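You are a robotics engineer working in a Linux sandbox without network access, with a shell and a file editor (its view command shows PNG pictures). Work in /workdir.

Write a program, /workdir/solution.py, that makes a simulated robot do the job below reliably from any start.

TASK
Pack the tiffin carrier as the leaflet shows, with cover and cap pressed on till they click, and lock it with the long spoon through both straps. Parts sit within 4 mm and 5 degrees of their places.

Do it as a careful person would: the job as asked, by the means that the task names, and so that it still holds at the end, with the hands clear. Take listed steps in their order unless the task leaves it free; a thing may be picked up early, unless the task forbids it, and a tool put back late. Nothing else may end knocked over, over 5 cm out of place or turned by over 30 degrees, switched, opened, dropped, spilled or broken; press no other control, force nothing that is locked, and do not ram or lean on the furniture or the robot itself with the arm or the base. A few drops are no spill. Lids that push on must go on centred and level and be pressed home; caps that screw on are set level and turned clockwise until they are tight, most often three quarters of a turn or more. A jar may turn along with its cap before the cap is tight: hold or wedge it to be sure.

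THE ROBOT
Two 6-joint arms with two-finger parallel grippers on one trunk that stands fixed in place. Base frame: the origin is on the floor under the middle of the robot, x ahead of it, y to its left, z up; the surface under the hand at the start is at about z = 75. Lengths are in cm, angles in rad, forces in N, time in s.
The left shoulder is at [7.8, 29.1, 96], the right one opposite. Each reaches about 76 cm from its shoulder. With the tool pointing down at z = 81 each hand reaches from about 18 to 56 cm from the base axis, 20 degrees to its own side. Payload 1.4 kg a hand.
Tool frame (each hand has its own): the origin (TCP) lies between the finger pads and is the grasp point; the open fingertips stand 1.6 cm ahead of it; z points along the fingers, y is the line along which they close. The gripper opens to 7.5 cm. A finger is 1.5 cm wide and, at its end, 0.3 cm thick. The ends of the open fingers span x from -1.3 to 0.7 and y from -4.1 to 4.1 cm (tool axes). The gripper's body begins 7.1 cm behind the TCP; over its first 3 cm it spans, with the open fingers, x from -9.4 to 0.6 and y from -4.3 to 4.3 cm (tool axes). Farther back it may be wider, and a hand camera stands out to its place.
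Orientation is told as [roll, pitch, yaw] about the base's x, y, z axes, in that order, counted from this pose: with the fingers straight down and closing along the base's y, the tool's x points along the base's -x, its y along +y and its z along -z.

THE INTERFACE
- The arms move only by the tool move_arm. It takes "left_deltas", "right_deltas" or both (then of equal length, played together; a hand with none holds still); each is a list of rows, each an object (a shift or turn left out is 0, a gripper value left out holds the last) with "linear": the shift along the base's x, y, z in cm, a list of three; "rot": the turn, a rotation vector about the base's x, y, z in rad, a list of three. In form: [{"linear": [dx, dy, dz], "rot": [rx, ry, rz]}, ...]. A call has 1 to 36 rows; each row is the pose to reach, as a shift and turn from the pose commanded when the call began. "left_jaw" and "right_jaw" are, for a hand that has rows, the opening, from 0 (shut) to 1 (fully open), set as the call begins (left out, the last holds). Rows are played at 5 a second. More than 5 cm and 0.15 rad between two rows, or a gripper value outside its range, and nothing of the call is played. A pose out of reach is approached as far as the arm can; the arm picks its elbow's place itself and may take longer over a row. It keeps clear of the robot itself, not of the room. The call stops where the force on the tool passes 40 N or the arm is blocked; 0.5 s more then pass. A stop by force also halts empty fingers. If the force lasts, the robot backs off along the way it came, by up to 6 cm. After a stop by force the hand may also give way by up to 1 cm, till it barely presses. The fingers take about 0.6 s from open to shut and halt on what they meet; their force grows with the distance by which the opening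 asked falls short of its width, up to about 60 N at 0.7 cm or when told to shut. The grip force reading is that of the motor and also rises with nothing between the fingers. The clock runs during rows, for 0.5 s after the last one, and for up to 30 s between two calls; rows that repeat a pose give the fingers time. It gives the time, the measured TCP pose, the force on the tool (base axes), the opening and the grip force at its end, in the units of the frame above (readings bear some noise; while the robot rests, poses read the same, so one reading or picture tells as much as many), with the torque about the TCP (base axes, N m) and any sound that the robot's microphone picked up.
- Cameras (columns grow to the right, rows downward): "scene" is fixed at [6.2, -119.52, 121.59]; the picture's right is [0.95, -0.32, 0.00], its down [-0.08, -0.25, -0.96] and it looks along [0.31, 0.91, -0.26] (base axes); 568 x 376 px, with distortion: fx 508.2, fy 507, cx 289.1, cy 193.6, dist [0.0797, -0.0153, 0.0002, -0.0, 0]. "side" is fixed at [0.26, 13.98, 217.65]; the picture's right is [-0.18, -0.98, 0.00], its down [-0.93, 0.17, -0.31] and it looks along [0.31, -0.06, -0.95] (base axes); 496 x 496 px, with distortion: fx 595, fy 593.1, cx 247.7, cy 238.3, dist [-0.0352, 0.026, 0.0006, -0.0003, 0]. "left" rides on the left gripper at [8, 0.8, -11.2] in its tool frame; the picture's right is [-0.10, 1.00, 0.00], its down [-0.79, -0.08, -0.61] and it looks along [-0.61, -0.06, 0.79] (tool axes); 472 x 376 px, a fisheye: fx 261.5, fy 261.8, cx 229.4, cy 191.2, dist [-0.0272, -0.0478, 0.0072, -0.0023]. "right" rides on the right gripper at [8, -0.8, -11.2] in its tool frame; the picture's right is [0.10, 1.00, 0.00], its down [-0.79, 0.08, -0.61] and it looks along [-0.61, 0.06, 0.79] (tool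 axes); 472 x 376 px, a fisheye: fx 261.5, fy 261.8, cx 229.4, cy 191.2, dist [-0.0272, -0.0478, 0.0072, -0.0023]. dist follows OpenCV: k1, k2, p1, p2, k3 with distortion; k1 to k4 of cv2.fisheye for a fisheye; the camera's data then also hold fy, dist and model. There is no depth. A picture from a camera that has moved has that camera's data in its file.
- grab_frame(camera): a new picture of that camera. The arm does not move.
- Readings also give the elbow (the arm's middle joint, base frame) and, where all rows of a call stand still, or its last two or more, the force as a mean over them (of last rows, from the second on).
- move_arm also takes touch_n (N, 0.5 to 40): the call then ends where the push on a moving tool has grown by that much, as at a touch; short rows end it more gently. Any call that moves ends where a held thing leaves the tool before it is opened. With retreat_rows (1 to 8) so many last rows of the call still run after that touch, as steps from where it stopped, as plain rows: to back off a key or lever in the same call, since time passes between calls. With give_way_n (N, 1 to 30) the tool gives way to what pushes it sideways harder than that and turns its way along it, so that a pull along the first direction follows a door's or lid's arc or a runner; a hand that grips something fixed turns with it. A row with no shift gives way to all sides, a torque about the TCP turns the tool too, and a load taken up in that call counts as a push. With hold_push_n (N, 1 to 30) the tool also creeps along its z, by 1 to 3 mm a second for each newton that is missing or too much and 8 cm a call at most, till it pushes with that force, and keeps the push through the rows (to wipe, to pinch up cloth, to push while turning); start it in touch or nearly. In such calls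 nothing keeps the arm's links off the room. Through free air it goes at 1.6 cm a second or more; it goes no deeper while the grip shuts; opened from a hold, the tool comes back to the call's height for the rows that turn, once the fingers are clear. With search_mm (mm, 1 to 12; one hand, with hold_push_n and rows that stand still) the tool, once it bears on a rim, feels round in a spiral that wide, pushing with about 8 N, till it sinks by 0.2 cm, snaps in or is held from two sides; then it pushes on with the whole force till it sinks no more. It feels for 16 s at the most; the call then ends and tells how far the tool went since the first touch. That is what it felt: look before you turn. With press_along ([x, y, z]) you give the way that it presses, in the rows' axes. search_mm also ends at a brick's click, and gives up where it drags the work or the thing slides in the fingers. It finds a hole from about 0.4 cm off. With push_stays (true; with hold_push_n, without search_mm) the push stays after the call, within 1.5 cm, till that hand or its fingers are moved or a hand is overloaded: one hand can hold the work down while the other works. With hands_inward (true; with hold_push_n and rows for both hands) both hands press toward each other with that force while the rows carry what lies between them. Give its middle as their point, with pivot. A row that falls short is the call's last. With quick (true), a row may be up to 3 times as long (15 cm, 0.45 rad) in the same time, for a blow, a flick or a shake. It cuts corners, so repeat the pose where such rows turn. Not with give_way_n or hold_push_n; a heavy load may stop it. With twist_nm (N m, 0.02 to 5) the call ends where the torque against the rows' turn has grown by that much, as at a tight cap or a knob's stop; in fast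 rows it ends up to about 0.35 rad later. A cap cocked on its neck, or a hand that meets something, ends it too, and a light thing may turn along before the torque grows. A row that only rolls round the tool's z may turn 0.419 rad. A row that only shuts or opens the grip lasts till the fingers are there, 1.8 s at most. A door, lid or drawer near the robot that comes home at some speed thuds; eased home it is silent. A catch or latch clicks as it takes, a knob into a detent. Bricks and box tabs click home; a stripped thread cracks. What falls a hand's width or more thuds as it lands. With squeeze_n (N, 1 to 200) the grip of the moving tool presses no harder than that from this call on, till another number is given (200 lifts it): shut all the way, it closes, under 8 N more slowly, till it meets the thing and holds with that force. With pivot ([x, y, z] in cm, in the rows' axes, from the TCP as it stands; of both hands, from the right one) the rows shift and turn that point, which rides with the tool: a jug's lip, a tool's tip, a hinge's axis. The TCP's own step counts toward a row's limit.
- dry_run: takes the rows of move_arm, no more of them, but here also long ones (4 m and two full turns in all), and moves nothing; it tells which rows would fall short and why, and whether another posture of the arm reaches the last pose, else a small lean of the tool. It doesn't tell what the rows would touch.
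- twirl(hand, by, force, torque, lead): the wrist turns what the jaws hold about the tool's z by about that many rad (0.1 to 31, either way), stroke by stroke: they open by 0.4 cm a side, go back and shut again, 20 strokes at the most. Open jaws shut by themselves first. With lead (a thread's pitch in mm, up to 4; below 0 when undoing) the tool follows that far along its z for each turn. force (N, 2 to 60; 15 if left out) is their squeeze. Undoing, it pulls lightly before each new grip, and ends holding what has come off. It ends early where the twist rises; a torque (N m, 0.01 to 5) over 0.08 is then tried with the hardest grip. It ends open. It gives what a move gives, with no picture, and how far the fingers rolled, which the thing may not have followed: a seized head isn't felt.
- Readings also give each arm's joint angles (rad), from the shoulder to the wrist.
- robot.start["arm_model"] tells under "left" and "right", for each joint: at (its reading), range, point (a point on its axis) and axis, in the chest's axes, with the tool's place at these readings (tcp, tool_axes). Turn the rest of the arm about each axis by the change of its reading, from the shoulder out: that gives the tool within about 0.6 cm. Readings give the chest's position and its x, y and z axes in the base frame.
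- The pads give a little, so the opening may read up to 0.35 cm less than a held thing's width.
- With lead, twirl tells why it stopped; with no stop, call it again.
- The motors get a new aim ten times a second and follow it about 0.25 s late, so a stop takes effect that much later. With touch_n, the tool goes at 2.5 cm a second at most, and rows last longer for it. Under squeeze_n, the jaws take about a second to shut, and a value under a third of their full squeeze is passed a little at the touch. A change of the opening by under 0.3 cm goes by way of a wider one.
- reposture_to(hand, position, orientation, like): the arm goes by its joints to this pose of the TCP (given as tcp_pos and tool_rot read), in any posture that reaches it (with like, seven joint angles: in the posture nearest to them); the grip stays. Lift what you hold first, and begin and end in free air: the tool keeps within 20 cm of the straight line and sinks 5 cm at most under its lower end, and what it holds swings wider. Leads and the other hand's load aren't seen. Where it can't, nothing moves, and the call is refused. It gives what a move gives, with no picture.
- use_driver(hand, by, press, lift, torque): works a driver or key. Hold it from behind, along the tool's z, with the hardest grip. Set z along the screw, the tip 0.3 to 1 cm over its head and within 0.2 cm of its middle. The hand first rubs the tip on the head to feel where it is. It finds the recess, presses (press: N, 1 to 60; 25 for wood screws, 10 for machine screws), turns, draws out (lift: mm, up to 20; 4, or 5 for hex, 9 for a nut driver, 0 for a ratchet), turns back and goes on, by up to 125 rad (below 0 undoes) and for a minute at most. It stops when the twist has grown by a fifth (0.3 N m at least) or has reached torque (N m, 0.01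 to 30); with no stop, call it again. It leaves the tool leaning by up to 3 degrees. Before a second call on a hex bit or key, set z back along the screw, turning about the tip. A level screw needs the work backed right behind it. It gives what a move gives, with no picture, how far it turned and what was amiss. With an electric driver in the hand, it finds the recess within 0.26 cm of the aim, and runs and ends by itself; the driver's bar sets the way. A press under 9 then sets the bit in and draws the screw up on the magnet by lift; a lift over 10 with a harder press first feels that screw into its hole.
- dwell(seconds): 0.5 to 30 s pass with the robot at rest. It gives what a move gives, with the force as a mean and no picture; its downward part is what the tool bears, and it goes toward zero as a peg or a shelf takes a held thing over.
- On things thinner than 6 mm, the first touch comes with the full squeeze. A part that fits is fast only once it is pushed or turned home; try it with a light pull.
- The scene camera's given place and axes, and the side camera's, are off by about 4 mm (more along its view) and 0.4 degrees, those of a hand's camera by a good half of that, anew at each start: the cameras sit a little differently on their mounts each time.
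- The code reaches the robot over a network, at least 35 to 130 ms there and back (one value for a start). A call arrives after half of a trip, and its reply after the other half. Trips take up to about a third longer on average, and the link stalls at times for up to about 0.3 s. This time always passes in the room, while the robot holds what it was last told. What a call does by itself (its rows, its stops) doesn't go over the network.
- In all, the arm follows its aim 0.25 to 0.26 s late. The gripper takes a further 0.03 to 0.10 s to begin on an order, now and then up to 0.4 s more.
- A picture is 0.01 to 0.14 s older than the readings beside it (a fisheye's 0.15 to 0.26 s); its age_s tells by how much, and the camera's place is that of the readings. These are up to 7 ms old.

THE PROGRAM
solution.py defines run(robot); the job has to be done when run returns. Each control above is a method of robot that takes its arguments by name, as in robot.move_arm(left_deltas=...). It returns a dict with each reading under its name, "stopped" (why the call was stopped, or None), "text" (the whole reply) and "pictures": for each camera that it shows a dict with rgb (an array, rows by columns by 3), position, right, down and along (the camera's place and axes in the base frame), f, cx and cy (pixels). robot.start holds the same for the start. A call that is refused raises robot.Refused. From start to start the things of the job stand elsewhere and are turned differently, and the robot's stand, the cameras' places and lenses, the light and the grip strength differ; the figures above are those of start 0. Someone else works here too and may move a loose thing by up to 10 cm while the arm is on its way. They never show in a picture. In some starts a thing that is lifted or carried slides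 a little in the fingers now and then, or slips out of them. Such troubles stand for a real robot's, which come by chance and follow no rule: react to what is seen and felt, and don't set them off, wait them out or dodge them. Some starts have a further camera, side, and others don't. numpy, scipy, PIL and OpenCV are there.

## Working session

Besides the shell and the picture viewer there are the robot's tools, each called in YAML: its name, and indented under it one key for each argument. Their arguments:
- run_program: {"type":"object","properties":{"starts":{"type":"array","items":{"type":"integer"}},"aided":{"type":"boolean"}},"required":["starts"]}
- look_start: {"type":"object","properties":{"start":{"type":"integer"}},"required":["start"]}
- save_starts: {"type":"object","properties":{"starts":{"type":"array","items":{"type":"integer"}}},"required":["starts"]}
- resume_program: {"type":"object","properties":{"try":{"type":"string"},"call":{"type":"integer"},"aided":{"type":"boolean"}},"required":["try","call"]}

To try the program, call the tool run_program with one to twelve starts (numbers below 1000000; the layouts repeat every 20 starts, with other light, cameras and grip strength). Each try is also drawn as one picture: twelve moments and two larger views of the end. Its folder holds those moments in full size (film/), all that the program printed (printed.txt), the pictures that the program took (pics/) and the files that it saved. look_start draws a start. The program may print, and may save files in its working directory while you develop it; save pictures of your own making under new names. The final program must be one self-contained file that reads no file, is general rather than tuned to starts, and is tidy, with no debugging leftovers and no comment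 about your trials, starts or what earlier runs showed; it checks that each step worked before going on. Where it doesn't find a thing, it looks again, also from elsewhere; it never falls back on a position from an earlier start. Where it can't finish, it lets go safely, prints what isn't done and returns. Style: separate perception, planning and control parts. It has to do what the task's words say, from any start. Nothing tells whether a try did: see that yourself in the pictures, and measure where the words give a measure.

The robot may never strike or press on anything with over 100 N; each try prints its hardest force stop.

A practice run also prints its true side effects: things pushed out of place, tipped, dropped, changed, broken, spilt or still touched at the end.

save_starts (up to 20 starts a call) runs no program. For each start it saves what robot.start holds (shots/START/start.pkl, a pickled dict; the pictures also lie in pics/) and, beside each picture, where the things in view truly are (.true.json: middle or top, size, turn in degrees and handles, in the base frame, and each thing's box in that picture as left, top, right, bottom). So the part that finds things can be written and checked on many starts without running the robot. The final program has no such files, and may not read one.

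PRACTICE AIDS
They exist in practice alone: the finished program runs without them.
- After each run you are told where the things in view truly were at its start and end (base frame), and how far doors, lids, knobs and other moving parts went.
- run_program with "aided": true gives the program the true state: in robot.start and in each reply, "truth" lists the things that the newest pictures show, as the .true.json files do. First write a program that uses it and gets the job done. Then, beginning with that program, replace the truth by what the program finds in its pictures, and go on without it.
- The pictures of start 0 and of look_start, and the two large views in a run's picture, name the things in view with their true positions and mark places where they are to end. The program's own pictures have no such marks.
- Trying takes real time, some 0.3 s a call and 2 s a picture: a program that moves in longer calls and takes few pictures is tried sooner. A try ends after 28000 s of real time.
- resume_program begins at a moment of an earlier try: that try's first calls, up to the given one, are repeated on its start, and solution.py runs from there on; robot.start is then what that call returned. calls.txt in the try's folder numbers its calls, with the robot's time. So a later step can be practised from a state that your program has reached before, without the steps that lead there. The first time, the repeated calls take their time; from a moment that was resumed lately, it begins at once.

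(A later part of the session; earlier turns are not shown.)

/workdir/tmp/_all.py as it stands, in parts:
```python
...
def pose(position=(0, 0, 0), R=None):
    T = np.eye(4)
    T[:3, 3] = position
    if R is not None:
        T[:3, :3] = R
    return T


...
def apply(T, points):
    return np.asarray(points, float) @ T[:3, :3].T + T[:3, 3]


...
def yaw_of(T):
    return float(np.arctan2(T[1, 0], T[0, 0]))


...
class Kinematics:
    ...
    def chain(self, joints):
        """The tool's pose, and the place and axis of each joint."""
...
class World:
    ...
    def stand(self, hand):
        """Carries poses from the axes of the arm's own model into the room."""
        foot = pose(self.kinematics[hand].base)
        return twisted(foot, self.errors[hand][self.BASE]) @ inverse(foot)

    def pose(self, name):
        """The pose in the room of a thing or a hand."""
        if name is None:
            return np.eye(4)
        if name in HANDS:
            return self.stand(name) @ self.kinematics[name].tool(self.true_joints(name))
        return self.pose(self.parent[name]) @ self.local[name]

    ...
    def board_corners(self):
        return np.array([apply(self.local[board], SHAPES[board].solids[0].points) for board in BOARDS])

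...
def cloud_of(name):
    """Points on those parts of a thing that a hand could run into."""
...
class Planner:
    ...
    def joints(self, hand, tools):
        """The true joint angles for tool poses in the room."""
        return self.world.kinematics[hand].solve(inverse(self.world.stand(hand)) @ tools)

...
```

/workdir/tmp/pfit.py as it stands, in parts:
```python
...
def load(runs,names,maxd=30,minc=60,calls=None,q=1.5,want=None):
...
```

```bash
cd /workdir; cat src/o_handling.py src/p_job.py; cat tmp/harness.py; cat tmp/devsol.sh tmp/build.sh tmp/ed.py
```

```text
# ======================================================================================
# Control 5: taking things up and putting them down.
# ======================================================================================

class Handling:
    def __init__(self, watch):
        self.watch, self.rig, self.world, self.planner = watch, watch.rig, watch.world, watch.planner
        self.fitting, self.clicked, self.put_down = None, set(), set()

    def confirm(self, hand, name):
        self.world.shake(name, 0.08)
        if self.watch.glance([hand], name)[name] <= GOOD:
            self.watch.lost.add(name)
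            raise Trouble('the %s is not where it was' % name)
        if self.world.parent[name] is None:
            self.world.settle(name)

    def holds(self, hand, name):
        width = width_of(name, inverse(self.world.pose(name)) @ self.world.pose(hand))
        return max(0.4 * width, width - 1.0) < self.rig.arms[hand].opening < width + 0.6

    def is_home(self, name):
        """Whether a part was last seen at its seat, and clicked if it has to."""
        if self.world.parent[name] != SEATS[name][0] or name in self.watch.lost or (name in PRESSED and name not in self.clicked):
            return False
        shift, turned = seat_error(name, self.world.local[name])
        return name in PRESSED or (shift < 0.36 and turned < 0.075)

    def sink(self, hand, tool, beyond, free):
        """Lowers the open fingers to a pose, aiming some way beyond it, and further if they stay short of it."""
        for further in (0, 0.2, 0.4):
            self.rig.go(hand, shifted(tool, -Z * (beyond + further)), 0.5, free=free and not further)
            short = (self.world.pose(hand) - tool)[2, 3]
            if short < 0.12:
                break
        if short > 0.5:
            raise Trouble('the fingers are held up')

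    def pick(self, transfer):
        rig, world, name, hand, grip = self.rig, self.world, transfer.name, transfer.hand, transfer.grip

        def above(height):
            return shifted(world.pose(name) @ grip, Z * height)
        self.watch.park(other_hand(hand))
        clear = apply(world.pose(name), cloud_of(name))[:, 2].max() - apply(above(0), (0.7, 0, 1.6))[2] + 0.8
        top, odd = max(self.planner.lift(name), clear + 1), transfer.goal is None
        rig.travel(hand, above(top), width_of(name, grip) + transfer.spare, (hand, np.array([above(top), above(top / 2), above(0)])))
        self.confirm(hand, name)
        for height in np.linspace(top, clear, int((top - clear) / 5.5) + 2)[1:]:
            rig.go(hand, above(height))
            self.confirm(hand, name)
        rig.trim(hand, above(clear), np.eye(4), (0.15, 0.1, 0.3, 0.03, 0.03, 0.02), -Z)
        rig.go(hand, above(0.9), 0.8, free=not odd)
        feeling = name == 'spoon' or (odd and width_of(name, grip) > CAP_HEIGHT)
        self.sink(hand, above(0), 0.4 if feeling else 0.1 * (name == 'cap'), free=not feeling)
        rig.grip(hand, 0)
        if not self.holds(hand, name):
            self.watch.lost.add(name)
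            raise Trouble('the fingers missed the %s' % name)
        rise = (1.2 if name == 'frame' else 2.5) if world.parent[name] is None else odd * top
        world.attach(name, hand)
        world.shake(name, 0.5 if odd else 0.15)
        rig.arms[hand].bear(MASSES[name], apply(world.local[name], Z))
        if rise:
            rig.go(hand, shifted(world.pose(hand), Z * rise), 0.8, free=not odd)
        if self.watch.glance([hand], name)[name] <= GOOD:
            raise Trouble('the %s is not seen in the hand' % name)

    def release(self, hand, name, parent):
        rig, world = self.rig, self.world
        world.attach(name, parent)
        rig.arms[hand].bear(0.0)
        rig.grip(hand, max(rig.arms[hand].opening, WIDTHS[name] - 0.3) + RELEASE_SPARE, squeeze_n=Arm.FULL_SQUEEZE)
        world.shake(name, 0.1)

    def set_down(self, transfer):
        rig, world, name, hand = self.rig, self.world, transfer.name, transfer.hand

        def above(height):
            return shifted(transfer.goal, Z * height) @ inverse(world.local[name])
        self.watch.park(other_hand(hand))
        rig.travel(hand, above(1.5))
        self.watch.glance([hand], name)
        if free_room(name, transfer.goal[None], self.planner.obstacles())[0] < 0.5:
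            raise Trouble('the spot for the %s is no longer free' % name)
        ground = -self.planner.footroom(hand, above(0)) if name == 'spoon' else 0.0
        rig.go(hand, above(ground + 0.3), 0.5)
        rig.arms[hand].bear(0.0)
        rig.go(hand, above(ground - 0.3), 0.4, free=False)
        if name in ROLLING and unsteadiness(name, tilt_of(transfer.goal)) > 4.5:
            self.swivel(hand, name)
        if self.planner.held_amiss(name):
            self.watch.lost.add(name)
        self.release(hand, name, None)
        self.put_down.add(name)
        aslant = tilt_of(transfer.goal) > 0.01
        if aslant or name == 'spoon':
            world.lower(name, 0.3)
        if aslant:
            self.watch.lost.add(name)
            rig.go(hand, world.pose(hand) @ pose(-2.5 * Z), 0.6)
        rig.go(hand, shifted(world.pose(hand), Z * Planner.HOVER))
        if not aslant:
            self.confirm(hand, name)

    def swivel(self, hand, name):
        """Drags a lightly held part's lowest edge over the table, so that the part turns toward upright between the fingers."""
        place = self.world.pose(name)
        way = -unit(place[:3, 2] * (1, 1, 0)) * RADII[name] * (tilt_of(place) - 0.6)
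        self.rig.line(hand, shifted(self.world.pose(hand), way - 0.6 * Z), 0.25, free=False, squeeze_n=4)

    def leave_here(self, name):
        """Brings a held thing over the table, lowers it till it touches something, and lets go of it."""
        rig, world, hand = self.rig, self.world, self.world.parent[name]
        short = world.before_boards(spines(name, world.pose(name)[None])).max()
        if short > 0:
            rig.go(hand, shifted(world.pose(hand), X * short), 0.5, touch_n=10)
        rig.line(hand, shifted(world.pose(hand), -Z * self.planner.footroom(hand, world.pose(hand))), 0.5, free=False, touch_n=5)
        self.release(hand, name, None)

    def seat(self, transfer):
        self.fitting = Fitting(self.watch, transfer)
        self.fitting.bring_in()
        self.leave_seated()

    def leave_seated(self):
        """Lets go of a part at its seat, draws the hand away and looks how the part sits."""
        fitting, self.fitting = self.fitting, None
        name, hand = fitting.name, fitting.hand
        if self.rig.arms[hand].clicked:
            self.clicked.add(name)
        self.release(hand, name, fitting.base)
        seen = self.watch.glance(fitting.eyes, name, 'frame')[name]
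        self.rig.go(hand, shifted(self.world.pose(hand), Z * self.planner.lift(name)), 1.0)
        if max(seen, self.watch.glance(fitting.eyes, name, 'frame')[name]) <= GOOD:
            self.watch.lost.add(name)

    def recover(self):
        """After a trouble: finds out what the hands still hold, and gets them up into free air."""
        rig, world = self.rig, self.world
        for hand in HANDS:
            rig.steady(hand)
            for name in world.children(hand):
                rig.grip(hand, 0)
                if not self.holds(hand, name):
                    rig.arms[hand].bear(0.0)
                    world.lower(name, 3.0)
                    self.watch.lost.add(name)
        fitting = self.fitting
        if fitting and world.parent[fitting.name] == fitting.hand:
            if fitting.name in PRESSED and rig.arms[fitting.hand].clicked:
                self.leave_seated()
            else:
                fitting.withdraw()
        self.fitting = None
        for hand in HANDS:
            if not world.children(hand):
                rig.grip(hand, max(rig.arms[hand].opening, 1.5))
                rise = self.planner.headroom(hand)
                if rise > 0:
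                    rig.go(hand, shifted(world.pose(hand), Z * rise), 1.0)


# ======================================================================================
# The job.
# ======================================================================================

class Job:
    MOST_TROUBLES, MOST_ROUNDS = 12, 36

    def __init__(self, robot):
        self.rig = Rig(robot)
        self.world, self.planner, self.watch = self.rig.world, self.rig.planner, Watch(self.rig)
        self.hands = Handling(self.watch)
        self.todo, self.transfer = list(ORDER), None

    def run(self):
        try:
            self.watch.discover()
            self.persist(self.place_frame)
            while self.todo:
                self.persist(self.pack, self.todo[0])
                del self.todo[0]
            self.persist(self.inspect)
        except Exception as trouble:
            print('Stopped:', trouble)
            self.let_go()
        print('Not done: ' + ', '.join(self.todo) if self.todo else 'The carrier is packed and locked.')

    def persist(self, step, *arguments):
        """Repeats a step till it reports that its aim is met, clearing up after each trouble."""
        troubled, troubles, self.planner.barred = False, 0, []
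        for _ in range(self.MOST_ROUNDS):
            try:
                if troubled:
                    self.hands.recover()
                    troubled = False
                self.watch.catch_up()
                if step(*arguments):
                    return
            except Trouble as trouble:
                troubled, troubles = True, troubles + 1
                if troubles > self.MOST_TROUBLES:
                    raise
                print('Taking it up again:', trouble)
                if self.transfer:
                    self.planner.failed.append(self.transfer)
                    self.transfer = None
        raise Trouble('too many attempts')

    def carry_out(self, transfer):
        self.transfer = transfer
        if transfer is None:
            raise Trouble('no way to go on was found')
        if self.world.parent[transfer.name] not in HANDS:
            self.hands.pick(transfer)
            if transfer.final or transfer.goal is None:
                return
        if transfer.final:
            self.hands.seat(transfer)
        else:
            self.hands.set_down(transfer)
        self.transfer = None

    def place_frame(self):
        """Gets the frame to a place where all parts can be brought to it."""
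        if self.transfer is None and 'frame' in self.hands.put_down and self.planner.stands_level('frame'):
            return True
        transfer = self.planner.toward_station()
        if transfer is None and self.world.parent['frame'] is None:
            return True
        self.carry_out(transfer)
        return False

    def pack(self, name):
        if self.hands.is_home(name):
            return True
        transfer = self.planner.toward_seat(name)
        if transfer is None:
            self.planner.barred = []
            self.watch.lost.update({name} - set(self.world.held()))
        self.carry_out(transfer)
        return False

    def inspect(self):
        """A last look at the finished carrier, with the hands clear of it."""
        if not self.pack('spoon'):
            return False
        for view in self.watch.views_of(self.world.pose('lid')[:3, 3], 24, 1):
            self.watch.observe(view, ['frame', 'lid', 'spoon'])
        for hand in HANDS:
            self.watch.park(hand)
        self.todo = [name for name in ORDER if not self.hands.is_home(name)]
        return 'spoon' not in self.todo

    def let_go(self):
        """Puts down whatever is held and takes both hands away."""
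        for attempt in range(5):
            try:
                self.hands.recover()
                for name in self.world.held():
                    transfer = self.planner.to_spot(name) if attempt < 3 else None
                    if transfer is None:
                        self.hands.leave_here(name)
                        self.hands.recover()
                    else:
                        self.carry_out(transfer)
                for hand in HANDS:
                    self.watch.park(hand)
                return
            except Trouble as trouble:
                print('While letting go:', trouble)


def run(robot):
    Job(robot).run()
from dev import *
import dev, traceback
BUDGET=700
class Budget(BaseException): pass
class Spy:
    def __init__(s,robot,base=0):
        s.r=robot; s.n=s.base=base; s.start=robot.start; s.Refused=robot.Refused; s.truth={}; s.log=open('calls.log','a'); s.pics=0; s.things=None
    def __getattr__(s,k):
        f=getattr(s.r,k)
        def g(**kw):
            s.n+=1
            if s.n>s.base+BUDGET: raise Budget()
            r=f(**kw)
            if k=='dry_run':
                if 'short' in r['text']: print(s.n,'dry',list(kw),re.sub(r'(, \d+)+','',r['text'])[:130],file=s.log,flush=True)
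                return r
            if r.get('truth'):
                tr=r['truth']; s.things=tr['things'] if isinstance(tr,dict) else tr; s.truth=true_poses(s.things)
            if k=='grab_frame': s.pics+=1
            else:
                h='left' if 'left_deltas' in kw or kw.get('hand')=='left' else 'right'
                snd=[l for l in r['text'].split('\n') if l.strip() and not re.match(r'(time_s|(left|right)_[a-z_ ]*|chest [a-z]*|truth|\w+ joints allow.*of):',l)]+([r['stopped']] if r.get('stopped') else [])
                print(s.n,k[:4],h[0],len(kw.get(h+'_deltas',[])),{a:b for a,b in kw.items() if 'deltas' not in a and b is not None} or '',r[h+'_tcp_pos'],r[h+'_force'],r[h+'_opening'],np.array(r[h+'_joint angles'])[[0,1,3,4,5,6]] if snd else '',snd or '',file=s.log,flush=True)
            s.last=r
            return r
        return g
    def __reduce__(s): return (dict,())
SPY=None; JOB=None
def log(*a): print(*a,file=SPY.log if SPY else sys.stdout,flush=True)
_fit=World.fit; _obs=Watch.observe
def observe(self,view,names):
    fits={}; tried={}
    def rec(w,v,n):
        f=_fit(w,v,n)
        if f is not None and (n not in fits or agreement(f)>agreement(fits[n])+.08): fits[n]=f; tried[n]=tried.get(n,-1)+1
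        return f
    World.fit=rec
    try: q=_obs(self,view,names)
    finally: World.fit=_fit
    W=self.world; s=''
    for n,f in fits.items(): s+=' %s%s %.2f/%d/%.0f'%(n,'*'*tried[n],f.share(),f.count,f.surprise)
    log(SPY.n,'look',view.hand[0],s)
    os.makedirs('dbg',exist_ok=True)
    pickle.dump((view.hand,view.picture.data,{n:(f.relative,f.scan.edges.points,f.hits) for n,f in fits.items()},{n:W.pose(n) for n in list(W.local)+list(HANDS)},W.camera(view.hand),getattr(SPY,'things',None),view.postures),open('dbg/%03d.pkl'%SPY.n,'wb'))
    return q
Watch.observe=observe
_pi=Picture.__init__
def pinit(self,camera,data): _pi(self,camera,data); self.data=data
Picture.__init__=pinit
def after(cls,meth,fn):
    old=getattr(cls,meth)
    def new(self,*a,**k):
        r=old(self,*a,**k); fn(self,r,*a); return r
    setattr(cls,meth,new)
def before(cls,meth,fn):
    old=getattr(cls,meth)
    def new(self,*a,**k):
        fn(self,*a); return old(self,*a,**k)
    setattr(cls,meth,new)
def state(F,r=None):
    rel,sp=F.world.between(F.base,F.name); k=[1,1,1,100,100,100]
    log('      ',F.name,twist_between(F.seat,rel)*k,'sd',np.sqrt(np.diag(sp))*k,('tip',F.misses(SPOON_TIP*X)) if F.name=='spoon' else '')
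after(Fitting,'look',state)
before(Handling,'pick',lambda J,t:log('== pick',t.name,t.hand,'%.1f'%t.cost,'final' if t.final else ('odd',t.spare,width_of(t.name,t.grip),(J.world.pose(t.name)@t.grip)[:3,2]) if t.goal is None else t.goal[:3,3]))
after(Handling,'pick',lambda J,r,t:(log('   held',twist_between(inverse(t.grip),J.world.local[t.name])),checkpoint(JOB,t=t)))
after(Handling,'seat',lambda J,r,t:log('== seated',t.name,J.world.local[t.name][:3,3],'%.3f'%tilt_of(J.world.local[t.name]),SPY.truth.get(t.name,[np.eye(4)])[0][:3,3]-SPY.truth.get('frame',[np.eye(4)])[0][:3,3]))
after(Handling,'seat',lambda J,r,t:checkpoint(JOB))
before(Handling,'set_down',lambda J,t:log('== down',t.name,t.goal[:3,3],'tilt %.2f cost %.1f'%(tilt_of(t.goal),t.cost)))
after(Handling,'set_down',lambda J,r,t:checkpoint(JOB))
after(Watch,'discover',lambda J,r:checkpoint(JOB))
before(Handling,'recover',lambda J:checkpoint(JOB))
after(Finder,'find',lambda F,r,n,*a:log('== find',n,r,(F.world.pose(n)[:3,3],F.world.pose(n)[:3,2]) if r else '') if len(F.world.local)==11 or not r else None)
after(Watch,'locate',lambda F,r,n:log('== locate',n,r,F.world.pose(n)[:3,3],F.world.pose(n)[:3,2]))
after(Finder,'search',lambda F,r,n,*a:log('   search',n,'%.2f'%r[0],r[1] and (r[1].pose(n)[:3,3],r[1].pose(n)[:3,2])) if len(F.world.local)==11 else None)
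after(Handling,'sink',lambda J,r,h,t,*a:log('   sunk',twist_between(t,J.world.pose(h))))
_ti=Trouble.__init__
def tinit(self,*a): _ti(self,*a); log('!! TROUBLE',*a)
Trouble.__init__=tinit
def checkpoint(job,**extra):
    os.makedirs('ck',exist_ok=True); pickle.dump((job,extra),open('ck/%03d.pkl'%SPY.n,'wb')); log('[ck %d]'%SPY.n)
def begin(robot,resume=None):
    global SPY,JOB
    if resume is None:
        SPY=Spy(robot); JOB=Job(SPY); return JOB,{}
    run,n=resume; SPY=Spy(robot,n)
    job,extra=pickle.load(open('/workdir/runs/%s/ck/%03d.pkl'%(run,n),'rb')); job.rig.robot=SPY
    for a in job.rig.arms.values(): a.robot=SPY
    if not hasattr(job,'hands'):
        job.hands=Handling(job.watch); job.transfer=None; job.planner.__init__(job.world); job.todo=[n for n in ORDER if job.world.parent[n] in (None,)+HANDS]; job.hands.clicked={n for n in PRESSED if n not in job.todo}
    JOB=job; job.planner.__dict__.setdefault('failed',[]); job.watch.__dict__.setdefault('surveys',0)
    return job,extra
def go_on(job):
    job.watch.discover=lambda:None
    if any(a.astray for a in job.rig.arms.values()) or job.watch.lost: job.transfer=None; job.hands.recover()
    if len(job.todo)<len(ORDER) or job.world.parent['dal']: job.place_frame=lambda:True
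    job.run()
_gs=lambda self:{k:v for k,v in self.__dict__.items() if k not in ('discover','place_frame')}
Job.__getstate__=_gs; Watch.__getstate__=_gs
def spy(): return SPY
_lg=Job.let_go
def let_go(self): traceback.print_exc(file=SPY.log); _lg(self)
Job.let_go=let_go
_run=Job.run
def run_(self):
    try: _run(self)
    except Budget: print('BUDGET spent',self.todo)
Job.run=run_
#!/bin/bash
# devsol.sh  [RUN CALL]
if [ -z "$1" ]; then
cat > /workdir/solution.py <<F
import sys; sys.path.insert(0,'/workdir/tmp')
from harness import *
def run(robot):
    job,_=begin(robot); job.run()
F
else
cat > /workdir/solution.py <<F
import sys; sys.path.insert(0,'/workdir/tmp')
from harness import *
def run(robot):
    job,_=begin(robot,('$1',$2)); go_on(job)
F
fi
#!/bin/bash
cat /workdir/src/*.py > /workdir/solution.py; python3 -m pyflakes /workdir/solution.py 2>/dev/null; wc /workdir/solution.py
def sub(f,a,b,n=1):
    f='/workdir/'+f if '/' in f else [p for p in __import__('glob').glob('/workdir/src/*.py') if p.split('/')[-1].startswith(f)][0]
    s=open(f).read(); assert a in s,(f,a); assert n==0 or s.count(a)==1,(f,a,s.count(a)); open(f,'w').write(s.replace(a,b))
```

```bash
cd /workdir/tmp; cat w5.py; cat dev.py; export OMP_NUM_THREADS=1 OPENBLAS_NUM_THREADS=1; python w5.py 034_start40 378 | tail -20; python w5.py 034_start59 386 | tail -20
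```

```text
from dev import *
import harness
run,ck=sys.argv[1],int(sys.argv[2])
job,ex=pickle.load(open(f'/workdir/runs/{run}/ck/%03d.pkl'%ck,'rb')); W=job.world; P=job.planner; P.barred=[]; P.failed=[]
name=W.held()[0]; t=P.toward_seat(name); h=t.hand
target=(t.goal@pose(run_up(name)) if t.final else shifted(t.goal,1.5*Z))@inverse(W.local[name]); op=W.postures[h].opening
print(name,h,t.cost,t.final,'start',W.pose(h)[:3,3],'target',target[:3,3])
around=P.obstacles(),P.arm_points(other_hand(h)); print('end gaps',P.clearance(h,np.array([W.pose(h),target]),op,*around))
_r=Lattice.rounded
def r(self,path,n):
    s=_r(self,path,n)
    if n==2:
        T=self.tools(s); g=P.clearance(h,T,op,*around); room=P.room(h,T); i=np.argmin(g); print('n',len(s),'worst',i,'%.2f'%g[i],s[i],'room %.2f'%room.min(),np.argmin(room),'nodes',len(path),'min node gap %.2f'%P.clearance(h,self.tools(self.nodes[path]),op,*around).min(), g[max(i-3,0):i+4])
    return s
Lattice.rounded=r
print(P.route(h,target,op) is not None)
import sys,glob,pickle,json,time,os
_src=''.join(open(f).read() for f in sorted(glob.glob('/workdir/src/*.py')))
open('/workdir/tmp/_all.py','w').write(_src)
exec(compile(_src,'/workdir/tmp/_all.py','exec'))
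np.set_printoptions(precision=2,suppress=True,linewidth=170)
NAMES={'carrier frame':'frame','dal tin':'dal','rice tin':'rice','bread tin':'bread','carrier lid':'lid','dal cover':'cover','pot cap':'cap','pickle pot':'pot','locking spoon':'spoon','first tiffin board':'board1','second tiffin board':'board2'}
def true_poses(things):
    out={}
    for t in things:
        n=NAMES.get(t['name'])
        if n is None: continue
        c=np.array(t['centre'],float)
        if n.startswith('board'): c[2]=75
        elif n=='spoon': c[2]=76.95
        else: c[2]-=t['size'][2]/2
        out[n]=(upright(c,np.radians(t['yaw'])),t.get('tilt',0))
    return out
def truth_of(start):
    th=[]
    for f in glob.glob(f'/workdir/shots/{start%20}/pics/*.true.json'): th+=json.load(open(f))['things']
    d=true_poses(th)
    if start%20==9: d['board1']=(upright([50.8,11,75],-np.pi/2),0)
    return d
def draw(pic,fits,k=3,crop=False,flip=True,size=None):
    im=cv2.resize(np.clip(pic.raw*1.15,0,255).astype(np.uint8),None,fx=k,fy=k,interpolation=cv2.INTER_CUBIC); A=[]
    for f in fits:
        if f is None: continue
        px=pic.project(apply(f.relative,f.scan.edges.points)); A.append(px)
        for p,h in zip(px,f.hits):
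            cv2.circle(im,tuple(int(v) for v in np.rint(((p+.5)*k-.5)*8)),8 if k<5 else 10,(0,255,0) if h>0.5 else (255,0,0),-1,cv2.LINE_AA,3)
    if crop and A:
        A=np.vstack(A); c=(A.min(0)+A.max(0))/2; h=(A.max(0)-A.min(0)).max()/2+8
        lo=np.maximum(((c-h)*k).astype(int),0); hi=((c+h)*k).astype(int); im=im[lo[1]:hi[1],lo[0]:hi[0]]
    if size: s=size/max(im.shape[:2]); im=cv2.resize(im,None,fx=s,fy=s,interpolation=cv2.INTER_AREA)
    return im[::-1,::-1].copy() if flip and pic.fisheye else im
def grid(ims,n,path='/workdir/tmp/a.jpg'):
    ims=list(ims)
    h=max(i.shape[0] for i in ims); w=max(i.shape[1] for i in ims)
    ims=[np.pad(i,((0,h-i.shape[0]),(0,w-i.shape[1]),(0,0))) for i in ims]
    while len(ims)%n: ims.append(np.zeros_like(ims[0]))
    cv2.imwrite(path,np.vstack([np.hstack(ims[i:i+n]) for i in range(0,len(ims),n)])[:,:,::-1],[cv2.IMWRITE_JPEG_QUALITY,92])
def label(im,t):
    im=np.ascontiguousarray(im); cv2.putText(im,t,(4,16),0,0.5,(0,0,0),3); cv2.putText(im,t,(4,16),0,0.5,(255,255,0),1); return im
def read_tool(r,h): return pose(r[h+'_tcp_pos'],Rotation.from_euler('xyz',r[h+'_tool_rot']).as_matrix()@TOOL_DOWN)
def survey_data(st,run='01[01]'):
    S,log=pickle.load(open(glob.glob(f'/workdir/runs/{run}_start{st}/log.pkl')[0],'rb'))
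    K={h:Kinematics(S,h) for h in HANDS}
    mounts={h:inverse(read_tool(S,h))@Picture(h,S['pictures'][h]).given for h in HANDS}
    views=[]
    for h,p,q,side,op,oq in log:
        pic=Picture(h,p); o='left' if h=='right' else 'right'
        qq=K[h].solve(pic.given@inverse(mounts[h]))
        v=View(pic,{h:Posture(qq,side,op),o:Posture(oq,np.zeros(6),7.5)}); v.q=q; views.append(v)
    return World(K,mounts,views[0].postures),views
def load_pic(path):
    d=json.load(open(path[:-4]+'.json')); d['rgb']=cv2.imread(path)[:,:,::-1]; return Picture(path[:-4].split('_')[-1],d)
def run_views(run,count=10):
    """fresh world and survey views of a harness run"""
    import harness
    job,_=pickle.load(open(sorted(glob.glob(f'/workdir/runs/{run}/ck/*.pkl'))[0],'rb')); K,mounts=job.world.kinematics,job.world.mounts
    po={h:Posture(K[h].solve(survey_pose(h,*SURVEY[0])),np.zeros(6),7.5) for h in HANDS}; views=[]
    for f in [f for f in sorted(glob.glob(f'/workdir/runs/{run}/pics/*.png')) if '/000_' not in f][:count]:
        pic=load_pic(f); h=pic.camera; q=K[h].solve(pic.given@inverse(mounts[h]))
        po=dict(po); po[h]=Posture(q,np.sign(q-po[h].joints),7.5); views.append(View(pic,po))
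    return World(K,mounts,views[0].postures),views
def pic_path(run,call):
    grabs=[int(l.split()[0]) for l in open(f'/workdir/runs/{run}/calls.txt') if 'grab_frame' in l]
    fs=[f for f in sorted(glob.glob(f'/workdir/runs/{run}/pics/*.png')) if '/000_' not in f]
    return fs[len(fs)-len(grabs)+grabs.index(call)]
def later_views(run,ck,calls):
    """the job at a checkpoint and views of later grab calls"""
    import harness
    job,_=pickle.load(open(f'/workdir/runs/{run}/ck/%03d.pkl'%ck,'rb')); W=job.world; K,mounts=W.kinematics,W.mounts; views=[]
    for n in W.held(): W.lower(n,3.0)
    lines={int(l.split()[0]):l for l in open(f'/workdir/runs/{run}/calls.log') if l.split() and l.split()[0].isdigit() and l.split()[1]=='move'}
    last={h:W.postures[h].joints for h in HANDS}
    for c in calls:
        pic=load_pic(pic_path(run,c)); h=pic.camera; q=K[h].solve(pic.given@inverse(mounts[h]))
        po={k:Posture(K[k].solve(survey_pose(k,*SURVEY[0])),np.zeros(6),7.5) for k in HANDS}
        op=float(re.findall(r'\] ([\d.]+) ',lines[max(k for k in lines if k<c)])[-1])
        po[h]=Posture(q,np.sign(q-last[h]),op); last[h]=q; views.append(View(pic,po))
    return job,views
spoon right 0.8863271589835685 True start [ 47.83 -28.98  79.43] target [23.23  7.97 88.91]
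end gaps [1.79 0.83]
n 81 worst 79 0.44 [ 1.   42.62 89.2 ] room 0.21 75 nodes 26 min node gap 0.83 [1.83 1.61 0.81 0.44 0.83]
n 80 worst 77 0.59 [ 0.99 42.49 90.28] room 0.22 72 nodes 25 min node gap 0.83 [2.9  2.24 1.38 0.59 0.61 0.83]
n 95 worst 92 0.33 [ 1.   40.87 90.47] room 0.18 34 nodes 28 min node gap 0.83 [1.6  1.44 0.94 0.33 0.79 0.83]
n 95 worst 93 0.42 [ 1.   40.78 89.29] room 0.19 34 nodes 28 min node gap 0.83 [2.03 1.63 1.04 0.42 0.83]
n 96 worst 94 0.40 [ 1.   40.7  88.92] room 0.18 34 nodes 28 min node gap 0.83 [2.96 2.02 1.07 0.4  0.83]
n 97 worst 95 0.44 [ 1.   40.75 88.6 ] room 0.17 91 nodes 29 min node gap 0.83 [2.85 1.92 0.98 0.44 0.83]
False
spoon right 0.6161119542310062 True start [ 36.81 -20.3   79.9 ] target [ 36.33 -21.78  89.39]
end gaps [0.47 0.77]
n 31 worst 1 0.26 [ 0.21 33.11 79.9 ] room 0.39 24 nodes 11 min node gap 0.47 [0.47 0.26 0.64 0.5  1.01]
n 29 worst 1 0.15 [ 0.2  33.04 80.31] room 0.39 22 nodes 10 min node gap 0.47 [0.47 0.15 0.63 0.7  0.76]
n 29 worst 4 0.45 [ 0.92 30.81 81.83] room 0.42 23 nodes 12 min node gap 0.47 [0.48 0.71 0.63 0.45 0.95 1.3  2.15]
False
```

```bash
cd /workdir; grep -h "TROUBLE" runs/034_*/calls.log | sort | uniq -c | sort -rn; grep -h "leant" runs/*/calls.log | cut -c1-260 | head -30
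```

```text
     13 !! TROUBLE no way to go on was found
      5 !! TROUBLE the rice was not found
      4 !! TROUBLE the carrier is not where it was
      3 !! TROUBLE the pot is not where it was
      2 !! TROUBLE the pot does not go in
      2 !! TROUBLE stopped in row 13 (right hand): the held thing left the tool; the commanded pose is now the measured one
      2 !! TROUBLE stopped in row 10 (right hand): the held thing left the tool; the commanded pose is now the measured one
      2 !! TROUBLE no clear way for the right hand
      1 !! TROUBLE the right hand fell short
      1 !! TROUBLE the cover is not where it was
      1 !! TROUBLE the cap is not where it was
      1 !! TROUBLE the cap does not go in
      1 !! TROUBLE the bread does not go in
      1 !! TROUBLE stopped in row 9 (right hand): the held thing left the tool; the commanded pose is now the measured one
      1 !! TROUBLE stopped in row 8 (left hand): the held thing left the tool; the commanded pose is now the measured one
      1 !! TROUBLE stopped in row 24 (left hand): the held thing left the tool; the commanded pose is now the measured one
      1 !! TROUBLE stopped in row 21 (left hand): the held thing left the tool; the commanded pose is now the measured one
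      1 !! TROUBLE stopped in row 13 (left hand): the held thing left the tool; the commanded pose is now the measured one
314 move l 21  [44.24, 10.86, 81.26] [-0.1, 0.7, 1.0] 4.02 [ 0.81  0.77  1.8   0.52  2.33 -1.72] ['the left forearm leant on something, up to 11 N']
316 move l 10  [43.77, 11.36, 80.58] [0.2, 2.0, 2.4] 4.02 [ 0.81  0.78  1.81  0.52  2.34 -1.7 ] ['the left forearm leant on something, up to 12 N']
317 move l 10  [44.25, 10.66, 80.41] [-0.8, 1.7, 2.9] 4.02 [ 0.82  0.8   1.79  0.51  2.34 -1.71] ['the left forearm leant on something, up to 16 N']
318 move l 23 {'squeeze_n': 4} [43.56, 9.32, 80.84] [-1.0, 1.9, 1.3] 4.09 [ 0.85  0.81  1.76  0.55  2.34 -1.63] ['the left forearm leant on something, up to 15 N']
319 move l 4 {'squeeze_n': 200, 'left_jaw': 0.6786666666666666} [43.57, 9.3, 80.84] [0.3, 3.0, 1.2] 5.1 [ 0.85  0.81  1.76  0.55  2.34 -1.63] ['the left forearm leant on something, up to 9 N']
320 move l 14  [41.85, 8.59, 82.02] [1.2, 0.7, -1.8] 5.1 [ 0.9   0.78  1.75  0.65  2.35 -1.57] ['the left forearm leant on something, up to 11 N']
457 move l 26  [38.93, 11.35, 81.02] [-2.2, 2.1, 0.0] 4.04 [ 0.89  0.81  1.7   0.92  2.23 -1.52] ['the left forearm leant on something, up to 9 N']
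459 move l 10  [38.81, 11.81, 78.88] [-0.4, -1.3, 1.6] 4.04 [ 0.88  0.87  1.71  0.87  2.24 -1.53] ['the left forearm leant on something, up to 10 N']
461 move l 23 {'squeeze_n': 4} [37.53, 10.67, 78.88] [-0.2, 1.6, 2.5] 4.08 [ 0.94  0.9   1.68  0.92  2.28 -1.44] ['the left forearm leant on something, up to 5 N']
462 move l 4 {'squeeze_n': 200, 'left_jaw': 0.6773333333333333} [37.36, 10.65, 78.68] [-0.2, 2.2, 1.1] 5.08 [ 0.94  0.9   1.68  0.92  2.26 -1.44] ['the left forearm leant on something, up to 6 N']
463 move l 14  [36.02, 10.34, 80.16] [0.4, 1.3, -0.8] 5.08 [ 0.98  0.9   1.65  1.04  2.25 -1.39] ['the left forearm leant on something, up to 6 N']
491 move l 22 {'squeeze_n': 4} [37.36, 10.39, 79.0] [-0.2, 1.6, 1.5] 4.09 [ 0.94  0.89  1.68  0.93  2.24 -1.44] ['the left forearm leant on something, up to 5 N']
```

```bash
cd /workdir/tmp; export OMP_NUM_THREADS=1 OPENBLAS_NUM_THREADS=1; cat > x1.py <<'F'
from dev import *
import harness
run='034_start58'
print(sorted(os.listdir(f'/workdir/runs/{run}/ck')))
job,_=pickle.load(open(f'/workdir/runs/{run}/ck/271.pkl','rb')); W=job.world; K=W.kinematics['left']
print([l for l in K.links],K.limits)
for f in ['315','458','313','456']:
    p=f'/workdir/runs/{run}/dbg/{f}.pkl'
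    if not os.path.exists(p): continue
    h,data,fits,poses,cam,things,po=pickle.load(open(p,'rb'))
    q=job.planner.joints('left',poses['left']); T,pts,ax=K.chain(q); pts=apply(W.stand('left'),pts)
    print(f,q,'\n',pts[2:5], 'tool',poses['left'][:3,3])
    for n in ('frame','lid','bread'):
        c=apply(poses[n],cloud_of(n))
        for a,b,nm in ((pts[2],pts[3],'fore'),(pts[3],pts[4],'short'),(pts[4],apply(poses['left'],(-4.4,0,-11)),'wrist')):
            s=np.linspace(a,b,30); d=np.linalg.norm(s[:,None]-c,axis=-1); i=np.unravel_index(np.argmin(d),d.shape); print('  ',n,nm,'%.1f'%d.min(),i[0],c[i[1]])
F
python x1.py; sed -n '/^30[0-9] /,/^325 /p' ../runs/034_start58/calls.log | cut -c1-200 | head -50
```

```text
['021.pkl', '034.pkl', '042.pkl', '057.pkl', '065.pkl', '081.pkl', '108.pkl', '127.pkl', '149.pkl', '159.pkl', '179.pkl', '192.pkl', '220.pkl', '235.pkl', '255.pkl', '268.pkl', '271.pkl', '286.pkl', '311.pkl', '321.pkl', '328.pkl', '336.pkl', '344.pkl', '352.pkl', '360.pkl', '368.pkl', '380.pkl', '389.pkl', '397.pkl', '419.pkl', '430.pkl', '452.pkl', '464.pkl', '483.pkl', '494.pkl', '516.pkl', '520.pkl', '552.pkl', '563.pkl', '565.pkl', '586.pkl', '608.pkl', '619.pkl', '656.pkl']
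[array([2., 0., 0.]), array([ 0. ,  0. , 26.4]), array([ 0.  ,  0.  , 25.23]), array([0.  , 0.  , 7.39]), array([0., 0., 0.]), array([ 4.4 , -0.  , 16.63])] [[-3.02  2.58]
 [-1.54  2.06]
 [-0.21  2.81]
 [-1.3   1.78]
 [-1.54  1.54]
 [-2.06  2.06]]
315 [-0.84  0.78  1.58  0.72 -0.79  1.7 ] 
 [[ 18.22  14.63 115.37]
 [ 30.62   1.41  97.82]
 [ 31.13   1.04  90.45]] tool [43.11 10.16 82.13]
   frame fore 10.0 29 [32.96 -4.75 90.24]
   frame short 6.1 29 [32.96 -4.75 90.24]
   frame wrist 6.1 0 [32.96 -4.75 90.24]
   lid fore 47.3 29 [ 34.68 -40.57  76.46]
   lid short 44.0 29 [ 34.68 -40.57  76.46]
   lid wrist 44.0 0 [ 34.68 -40.57  76.46]
   bread fore 12.5 29 [33.04 -4.02 86.87]
   bread short 6.5 29 [33.04 -4.02 86.87]
   bread wrist 6.3 7 [33.04 -4.02 86.87]
458 [-0.93  0.82  1.5   1.12 -0.68  1.48] 
 [[ 17.1   12.83 114.66]
 [ 28.66  -2.15  97.97]
 [ 27.59  -0.47  90.85]] tool [37.05 10.41 81.47]
   frame fore 8.6 29 [30.81 -5.34 90.28]
   frame short 5.8 25 [30.81 -5.34 90.28]
   frame wrist 5.9 0 [30.81 -5.34 90.28]
   lid fore 44.4 29 [ 34.3  -40.54  76.47]
   lid short 43.1 29 [ 34.3  -40.54  76.47]
   lid wrist 43.1 0 [ 34.3  -40.54  76.47]
   bread fore 11.5 29 [31.37 -5.96 87.5 ]
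   bread short 6.5 29 [30.15 -4.89 86.9 ]
   bread wrist 6.3 8 [30.15 -4.89 86.9 ]
300 move l 20 {'left_jaw': 0.8266666666666667} [31.75, 23.75, 96.59] [-0.9, -0.2, -0.9] 6.19  
301 move l 20 {'left_jaw': 0.8266666666666667} [42.03, 0.47, 83.36] [-1.3, -0.2, 0.1] 6.19  
302 look l  cap 0.81/97/3 board1 0.91/32/1 board2 0.85/45/4 lid 0.84/119/1 dal 0.60/112/2 rice 0.62/60/1 frame 0.77/68/2
303 move l 11  [41.91, 0.15, 78.5] [1.1, -0.1, 0.3] 6.19  
304 look l  cap 0.80/96/1 board2 0.85/26/1 lid 0.84/86/1 dal 0.55/57/1 frame 0.73/42/0
305 move l 6  [41.95, 0.22, 78.25] [0.1, -0.5, 0.5] 6.19  
306 move l 6  [41.95, 0.2, 78.42] [-0.7, 0.8, 0.4] 6.19  
307 move l 6  [42.05, 0.4, 77.78] [0.8, 0.8, 0.4] 6.19  
308 move l 8  [42.22, 0.52, 76.85] [0.6, 1.1, 4.4] 6.19  
   sunk [ 0.1   0.07  0.05  0.   -0.    0.  ]
309 move l 4 {'left_jaw': 0.0} [41.65, 0.64, 76.76] [-2.1, 1.1, 3.1] 4.02  
310 move l 9  [41.77, 0.76, 79.15] [-0.5, -0.4, -0.7] 4.02  
311 look l  cap 0.86/75/2 board2 0.91/44/2 lid 0.70/23/1 dal 0.61/39/1
   held [-0.17  0.5  -0.35  0.02  0.02  0.06]
[ck 311]
== down cap [42.01 11.23 77.98] tilt 1.68 cost 11.5
313 move l 21  [38.65, 8.89, 81.61] [0.6, 0.2, 0.6] 4.02  
314 move l 21  [44.24, 10.86, 81.26] [-0.1, 0.7, 1.0] 4.02 [ 0.81  0.77  1.8   0.52  2.33 -1.72] ['the left forearm leant on something, up to 11 N']
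315 look l  cap 0.78/77/1 board1 0.95/78/16 dal 0.71/29/1 frame 0.79/25/4
316 move l 10  [43.77, 11.36, 80.58] [0.2, 2.0, 2.4] 4.02 [ 0.81  0.78  1.81  0.52  2.34 -1.7 ] ['the left forearm leant on something, up to 12 N']
317 move l 10  [44.25, 10.66, 80.41] [-0.8, 1.7, 2.9] 4.02 [ 0.82  0.8   1.79  0.51  2.34 -1.71] ['the left forearm leant on something, up to 16 N']
318 move l 23 {'squeeze_n': 4} [43.56, 9.32, 80.84] [-1.0, 1.9, 1.3] 4.09 [ 0.85  0.81  1.76  0.55  2.34 -1.63] ['the left forearm leant on something, up to 15 N']
319 move l 4 {'squeeze_n': 200, 'left_jaw': 0.6786666666666666} [43.57, 9.3, 80.84] [0.3, 3.0, 1.2] 5.1 [ 0.85  0.81  1.76  0.55  2.34 -1.63] ['the left forearm leant on something, up to 9 N']
320 move l 14  [41.85, 8.59, 82.02] [1.2, 0.7, -1.8] 5.1 [ 0.9   0.78  1.75  0.65  2.35 -1.57] ['the left forearm leant on something, up to 11 N']
321 move l 11  [41.83, 8.64, 88.08] [0.5, -0.4, 0.1] 5.1  
[ck 321]
323 move l 20  [34.51, 13.16, 87.89] [-0.3, 0.9, 0.5] 5.1  
324 move l 20  [42.81, 9.12, 88.85] [1.9, -0.6, -0.3] 5.1  
325 look l  board1 0.95/55/1 board2 0.95/36/1 lid 0.81/75/1 dal 0.23/110/5 rice 0.20/104/1 bread 0.17/171/3 pot 0.08/51/0 frame 0.48/186/2 spoon 0.94/102/0
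```

```bash
cd /workdir/tmp; export OMP_NUM_THREADS=1 OPENBLAS_NUM_THREADS=1; cat > x2.py <<'F'
from dev import *
import harness
for run in sorted(glob.glob('/workdir/runs/034_*')):
    cks=sorted(glob.glob(run+'/ck/*.pkl'))
    j0,_=pickle.load(open(cks[0],'rb')); j1,_=pickle.load(open(cks[min(8,len(cks)-1)],'rb')); W=j1.world
    c=W.board_corners()
    print(run[-7:],'boards x',c[...,0].min(1),c[...,0].max(1),'y',c[...,1].min(1),c[...,1].max(1),'frame0',j0.world.pose('frame')[:2,3],'frame',W.pose('frame')[:3,3],'%.2f'%yaw_of(W.pose('frame')))
F
python x2.py; grep -B6 -A3 "held thing left" ../runs/034_start55/calls.log | cut -c1-220 | head -40; ls ../runs/034_start55 ../runs/034_start55/film
```

```text
start24 boards x [28.74 29.82] [51.93 55.67] y [  4.96 -51.23] [ 37.09 -17.25] frame0 [41.51 -6.56] frame [35.19 -5.25 75.07] 1.11
start40 boards x [26.83 30.27] [51.77 53.37] y [ 12.78 -39.69] [46.14 -7.62] frame0 [47.56  3.37] frame [45.39 -1.67 75.1 ] -0.41
start42 boards x [32.93 36.15] [56.43 61.68] y [ 16.45 -40.85] [48.81 -7.08] frame0 [54.39  4.03] frame [38.98  5.2  75.13] 1.97
start45 boards x [35.99 32.56] [63.39 56.59] y [-45.51   9.44] [-10.51  42.16] frame0 [57.09 -0.06] frame [38.78 -3.53 75.07] 1.95
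start49 boards x [39.33 44.58] [62.45 67.93] y [ -4.97 -57.74] [ 27.11 -25.5 ] frame0 [ 52.28 -12.84] frame [ 41.59 -11.51  75.16] -0.40
start50 boards x [38.97 39.63] [62.09 63.74] y [ -4.35 -61.41] [ 27.73 -28.62] frame0 [ 45.23 -16.94] frame [ 41.43 -15.39  75.1 ] -1.56
start52 boards x [32.26 40.3 ] [57.34 63.6 ] y [  9.62 -43.84] [ 43.08 -11.62] frame0 [58.16  1.05] frame [38.22 -3.77 75.02] 1.58
start55 boards x [32.8 37. ] [56.31 60.33] y [  0.04 -53.67] [ 32.4  -21.43] frame0 [53.42 -9.7 ] frame [45.03 -5.69 75.06] -1.30
start56 boards x [40.46 37.6 ] [63.61 60.83] y [-49.81   4.33] [-17.71  36.5 ] frame0 [43.22 -6.66] frame [43.2  -6.94 75.08] 1.22
start57 boards x [38.52 34.46] [62.8  57.47] y [-39.51  15.13] [-6.6  47.14] frame0 [51.45  2.73] frame [51.71  2.78 75.01] 1.59
start58 boards x [28.67 29.77] [52.21 55.43] y [  1.65 -56.17] [ 34.03 -22.32] frame0 [ 49.67 -12.22] frame [ 35.21 -10.07  75.08] 1.96
start59 boards x [27.61 23.96] [51.32 47.04] y [-39.48  14.99] [-6.98 47.05] frame0 [47.68  7.16] frame [36.68  2.54 75.13] -1.57
   sunk [-0.02  0.02  0.07 -0.   -0.01  0.  ]
183 move r 4 {'right_jaw': 0.0} [30.25, -15.04, 79.42] [0.4, -0.1, 3.1] 0.34  
184 move r 11  [30.36, -14.99, 82.1] [0.8, -0.2, -3.4] 0.34  
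185 look r  rice 0.91/201/2 board1 0.91/37/1 dal 0.87/106/2 bread 0.62/204/1 cover 0.95/45/1 frame 0.87/126/4
   held [-0.17  0.11  0.11 -0.    0.   -0.04]
[ck 185]
187 move r 30  [32.62, -12.24, 90.44] [0.6, 0.3, 0.2] 0.0 [ 0.38  0.07  2.11  0.74  0.93 -1.29] ['heard: thud', 'stopped in row 13 (right hand): the held thing left the tool; the commanded pose is now the measured one', 
!! TROUBLE stopped in row 13 (right hand): the held thing left the tool; the commanded pose is now the measured one
[ck 187]
188 repo r 0 {'hand': 'right', 'position': [32.62, -12.24, 90.44], 'orientation': [-0.072, -0.668, 1.777], 'like': [0.384, 0.065, 0.0, 2.11, 0.742, 0.932, -1.293]} [32.61, -12.22, 90.44] [1.3, 0.8, -1.2] 0.0  
189 move r 4 {'right_jaw': 0.0} [32.61, -12.22, 90.44] [-0.2, -0.2, 0.7] 0.0  
../runs/034_start55:
calls.log
calls.txt
ck
dbg
film
film.png
pics
printed.txt
solution.py

../runs/034_start55/film:
00_0s.png
01_74s.png
02_130s.png
03_205s.png
04_329s.png
05_543s.png
06_869s.png
07_1100s.png
08_1403s.png
09_1765s.png
10_2181s.png
11_2626s.png
```

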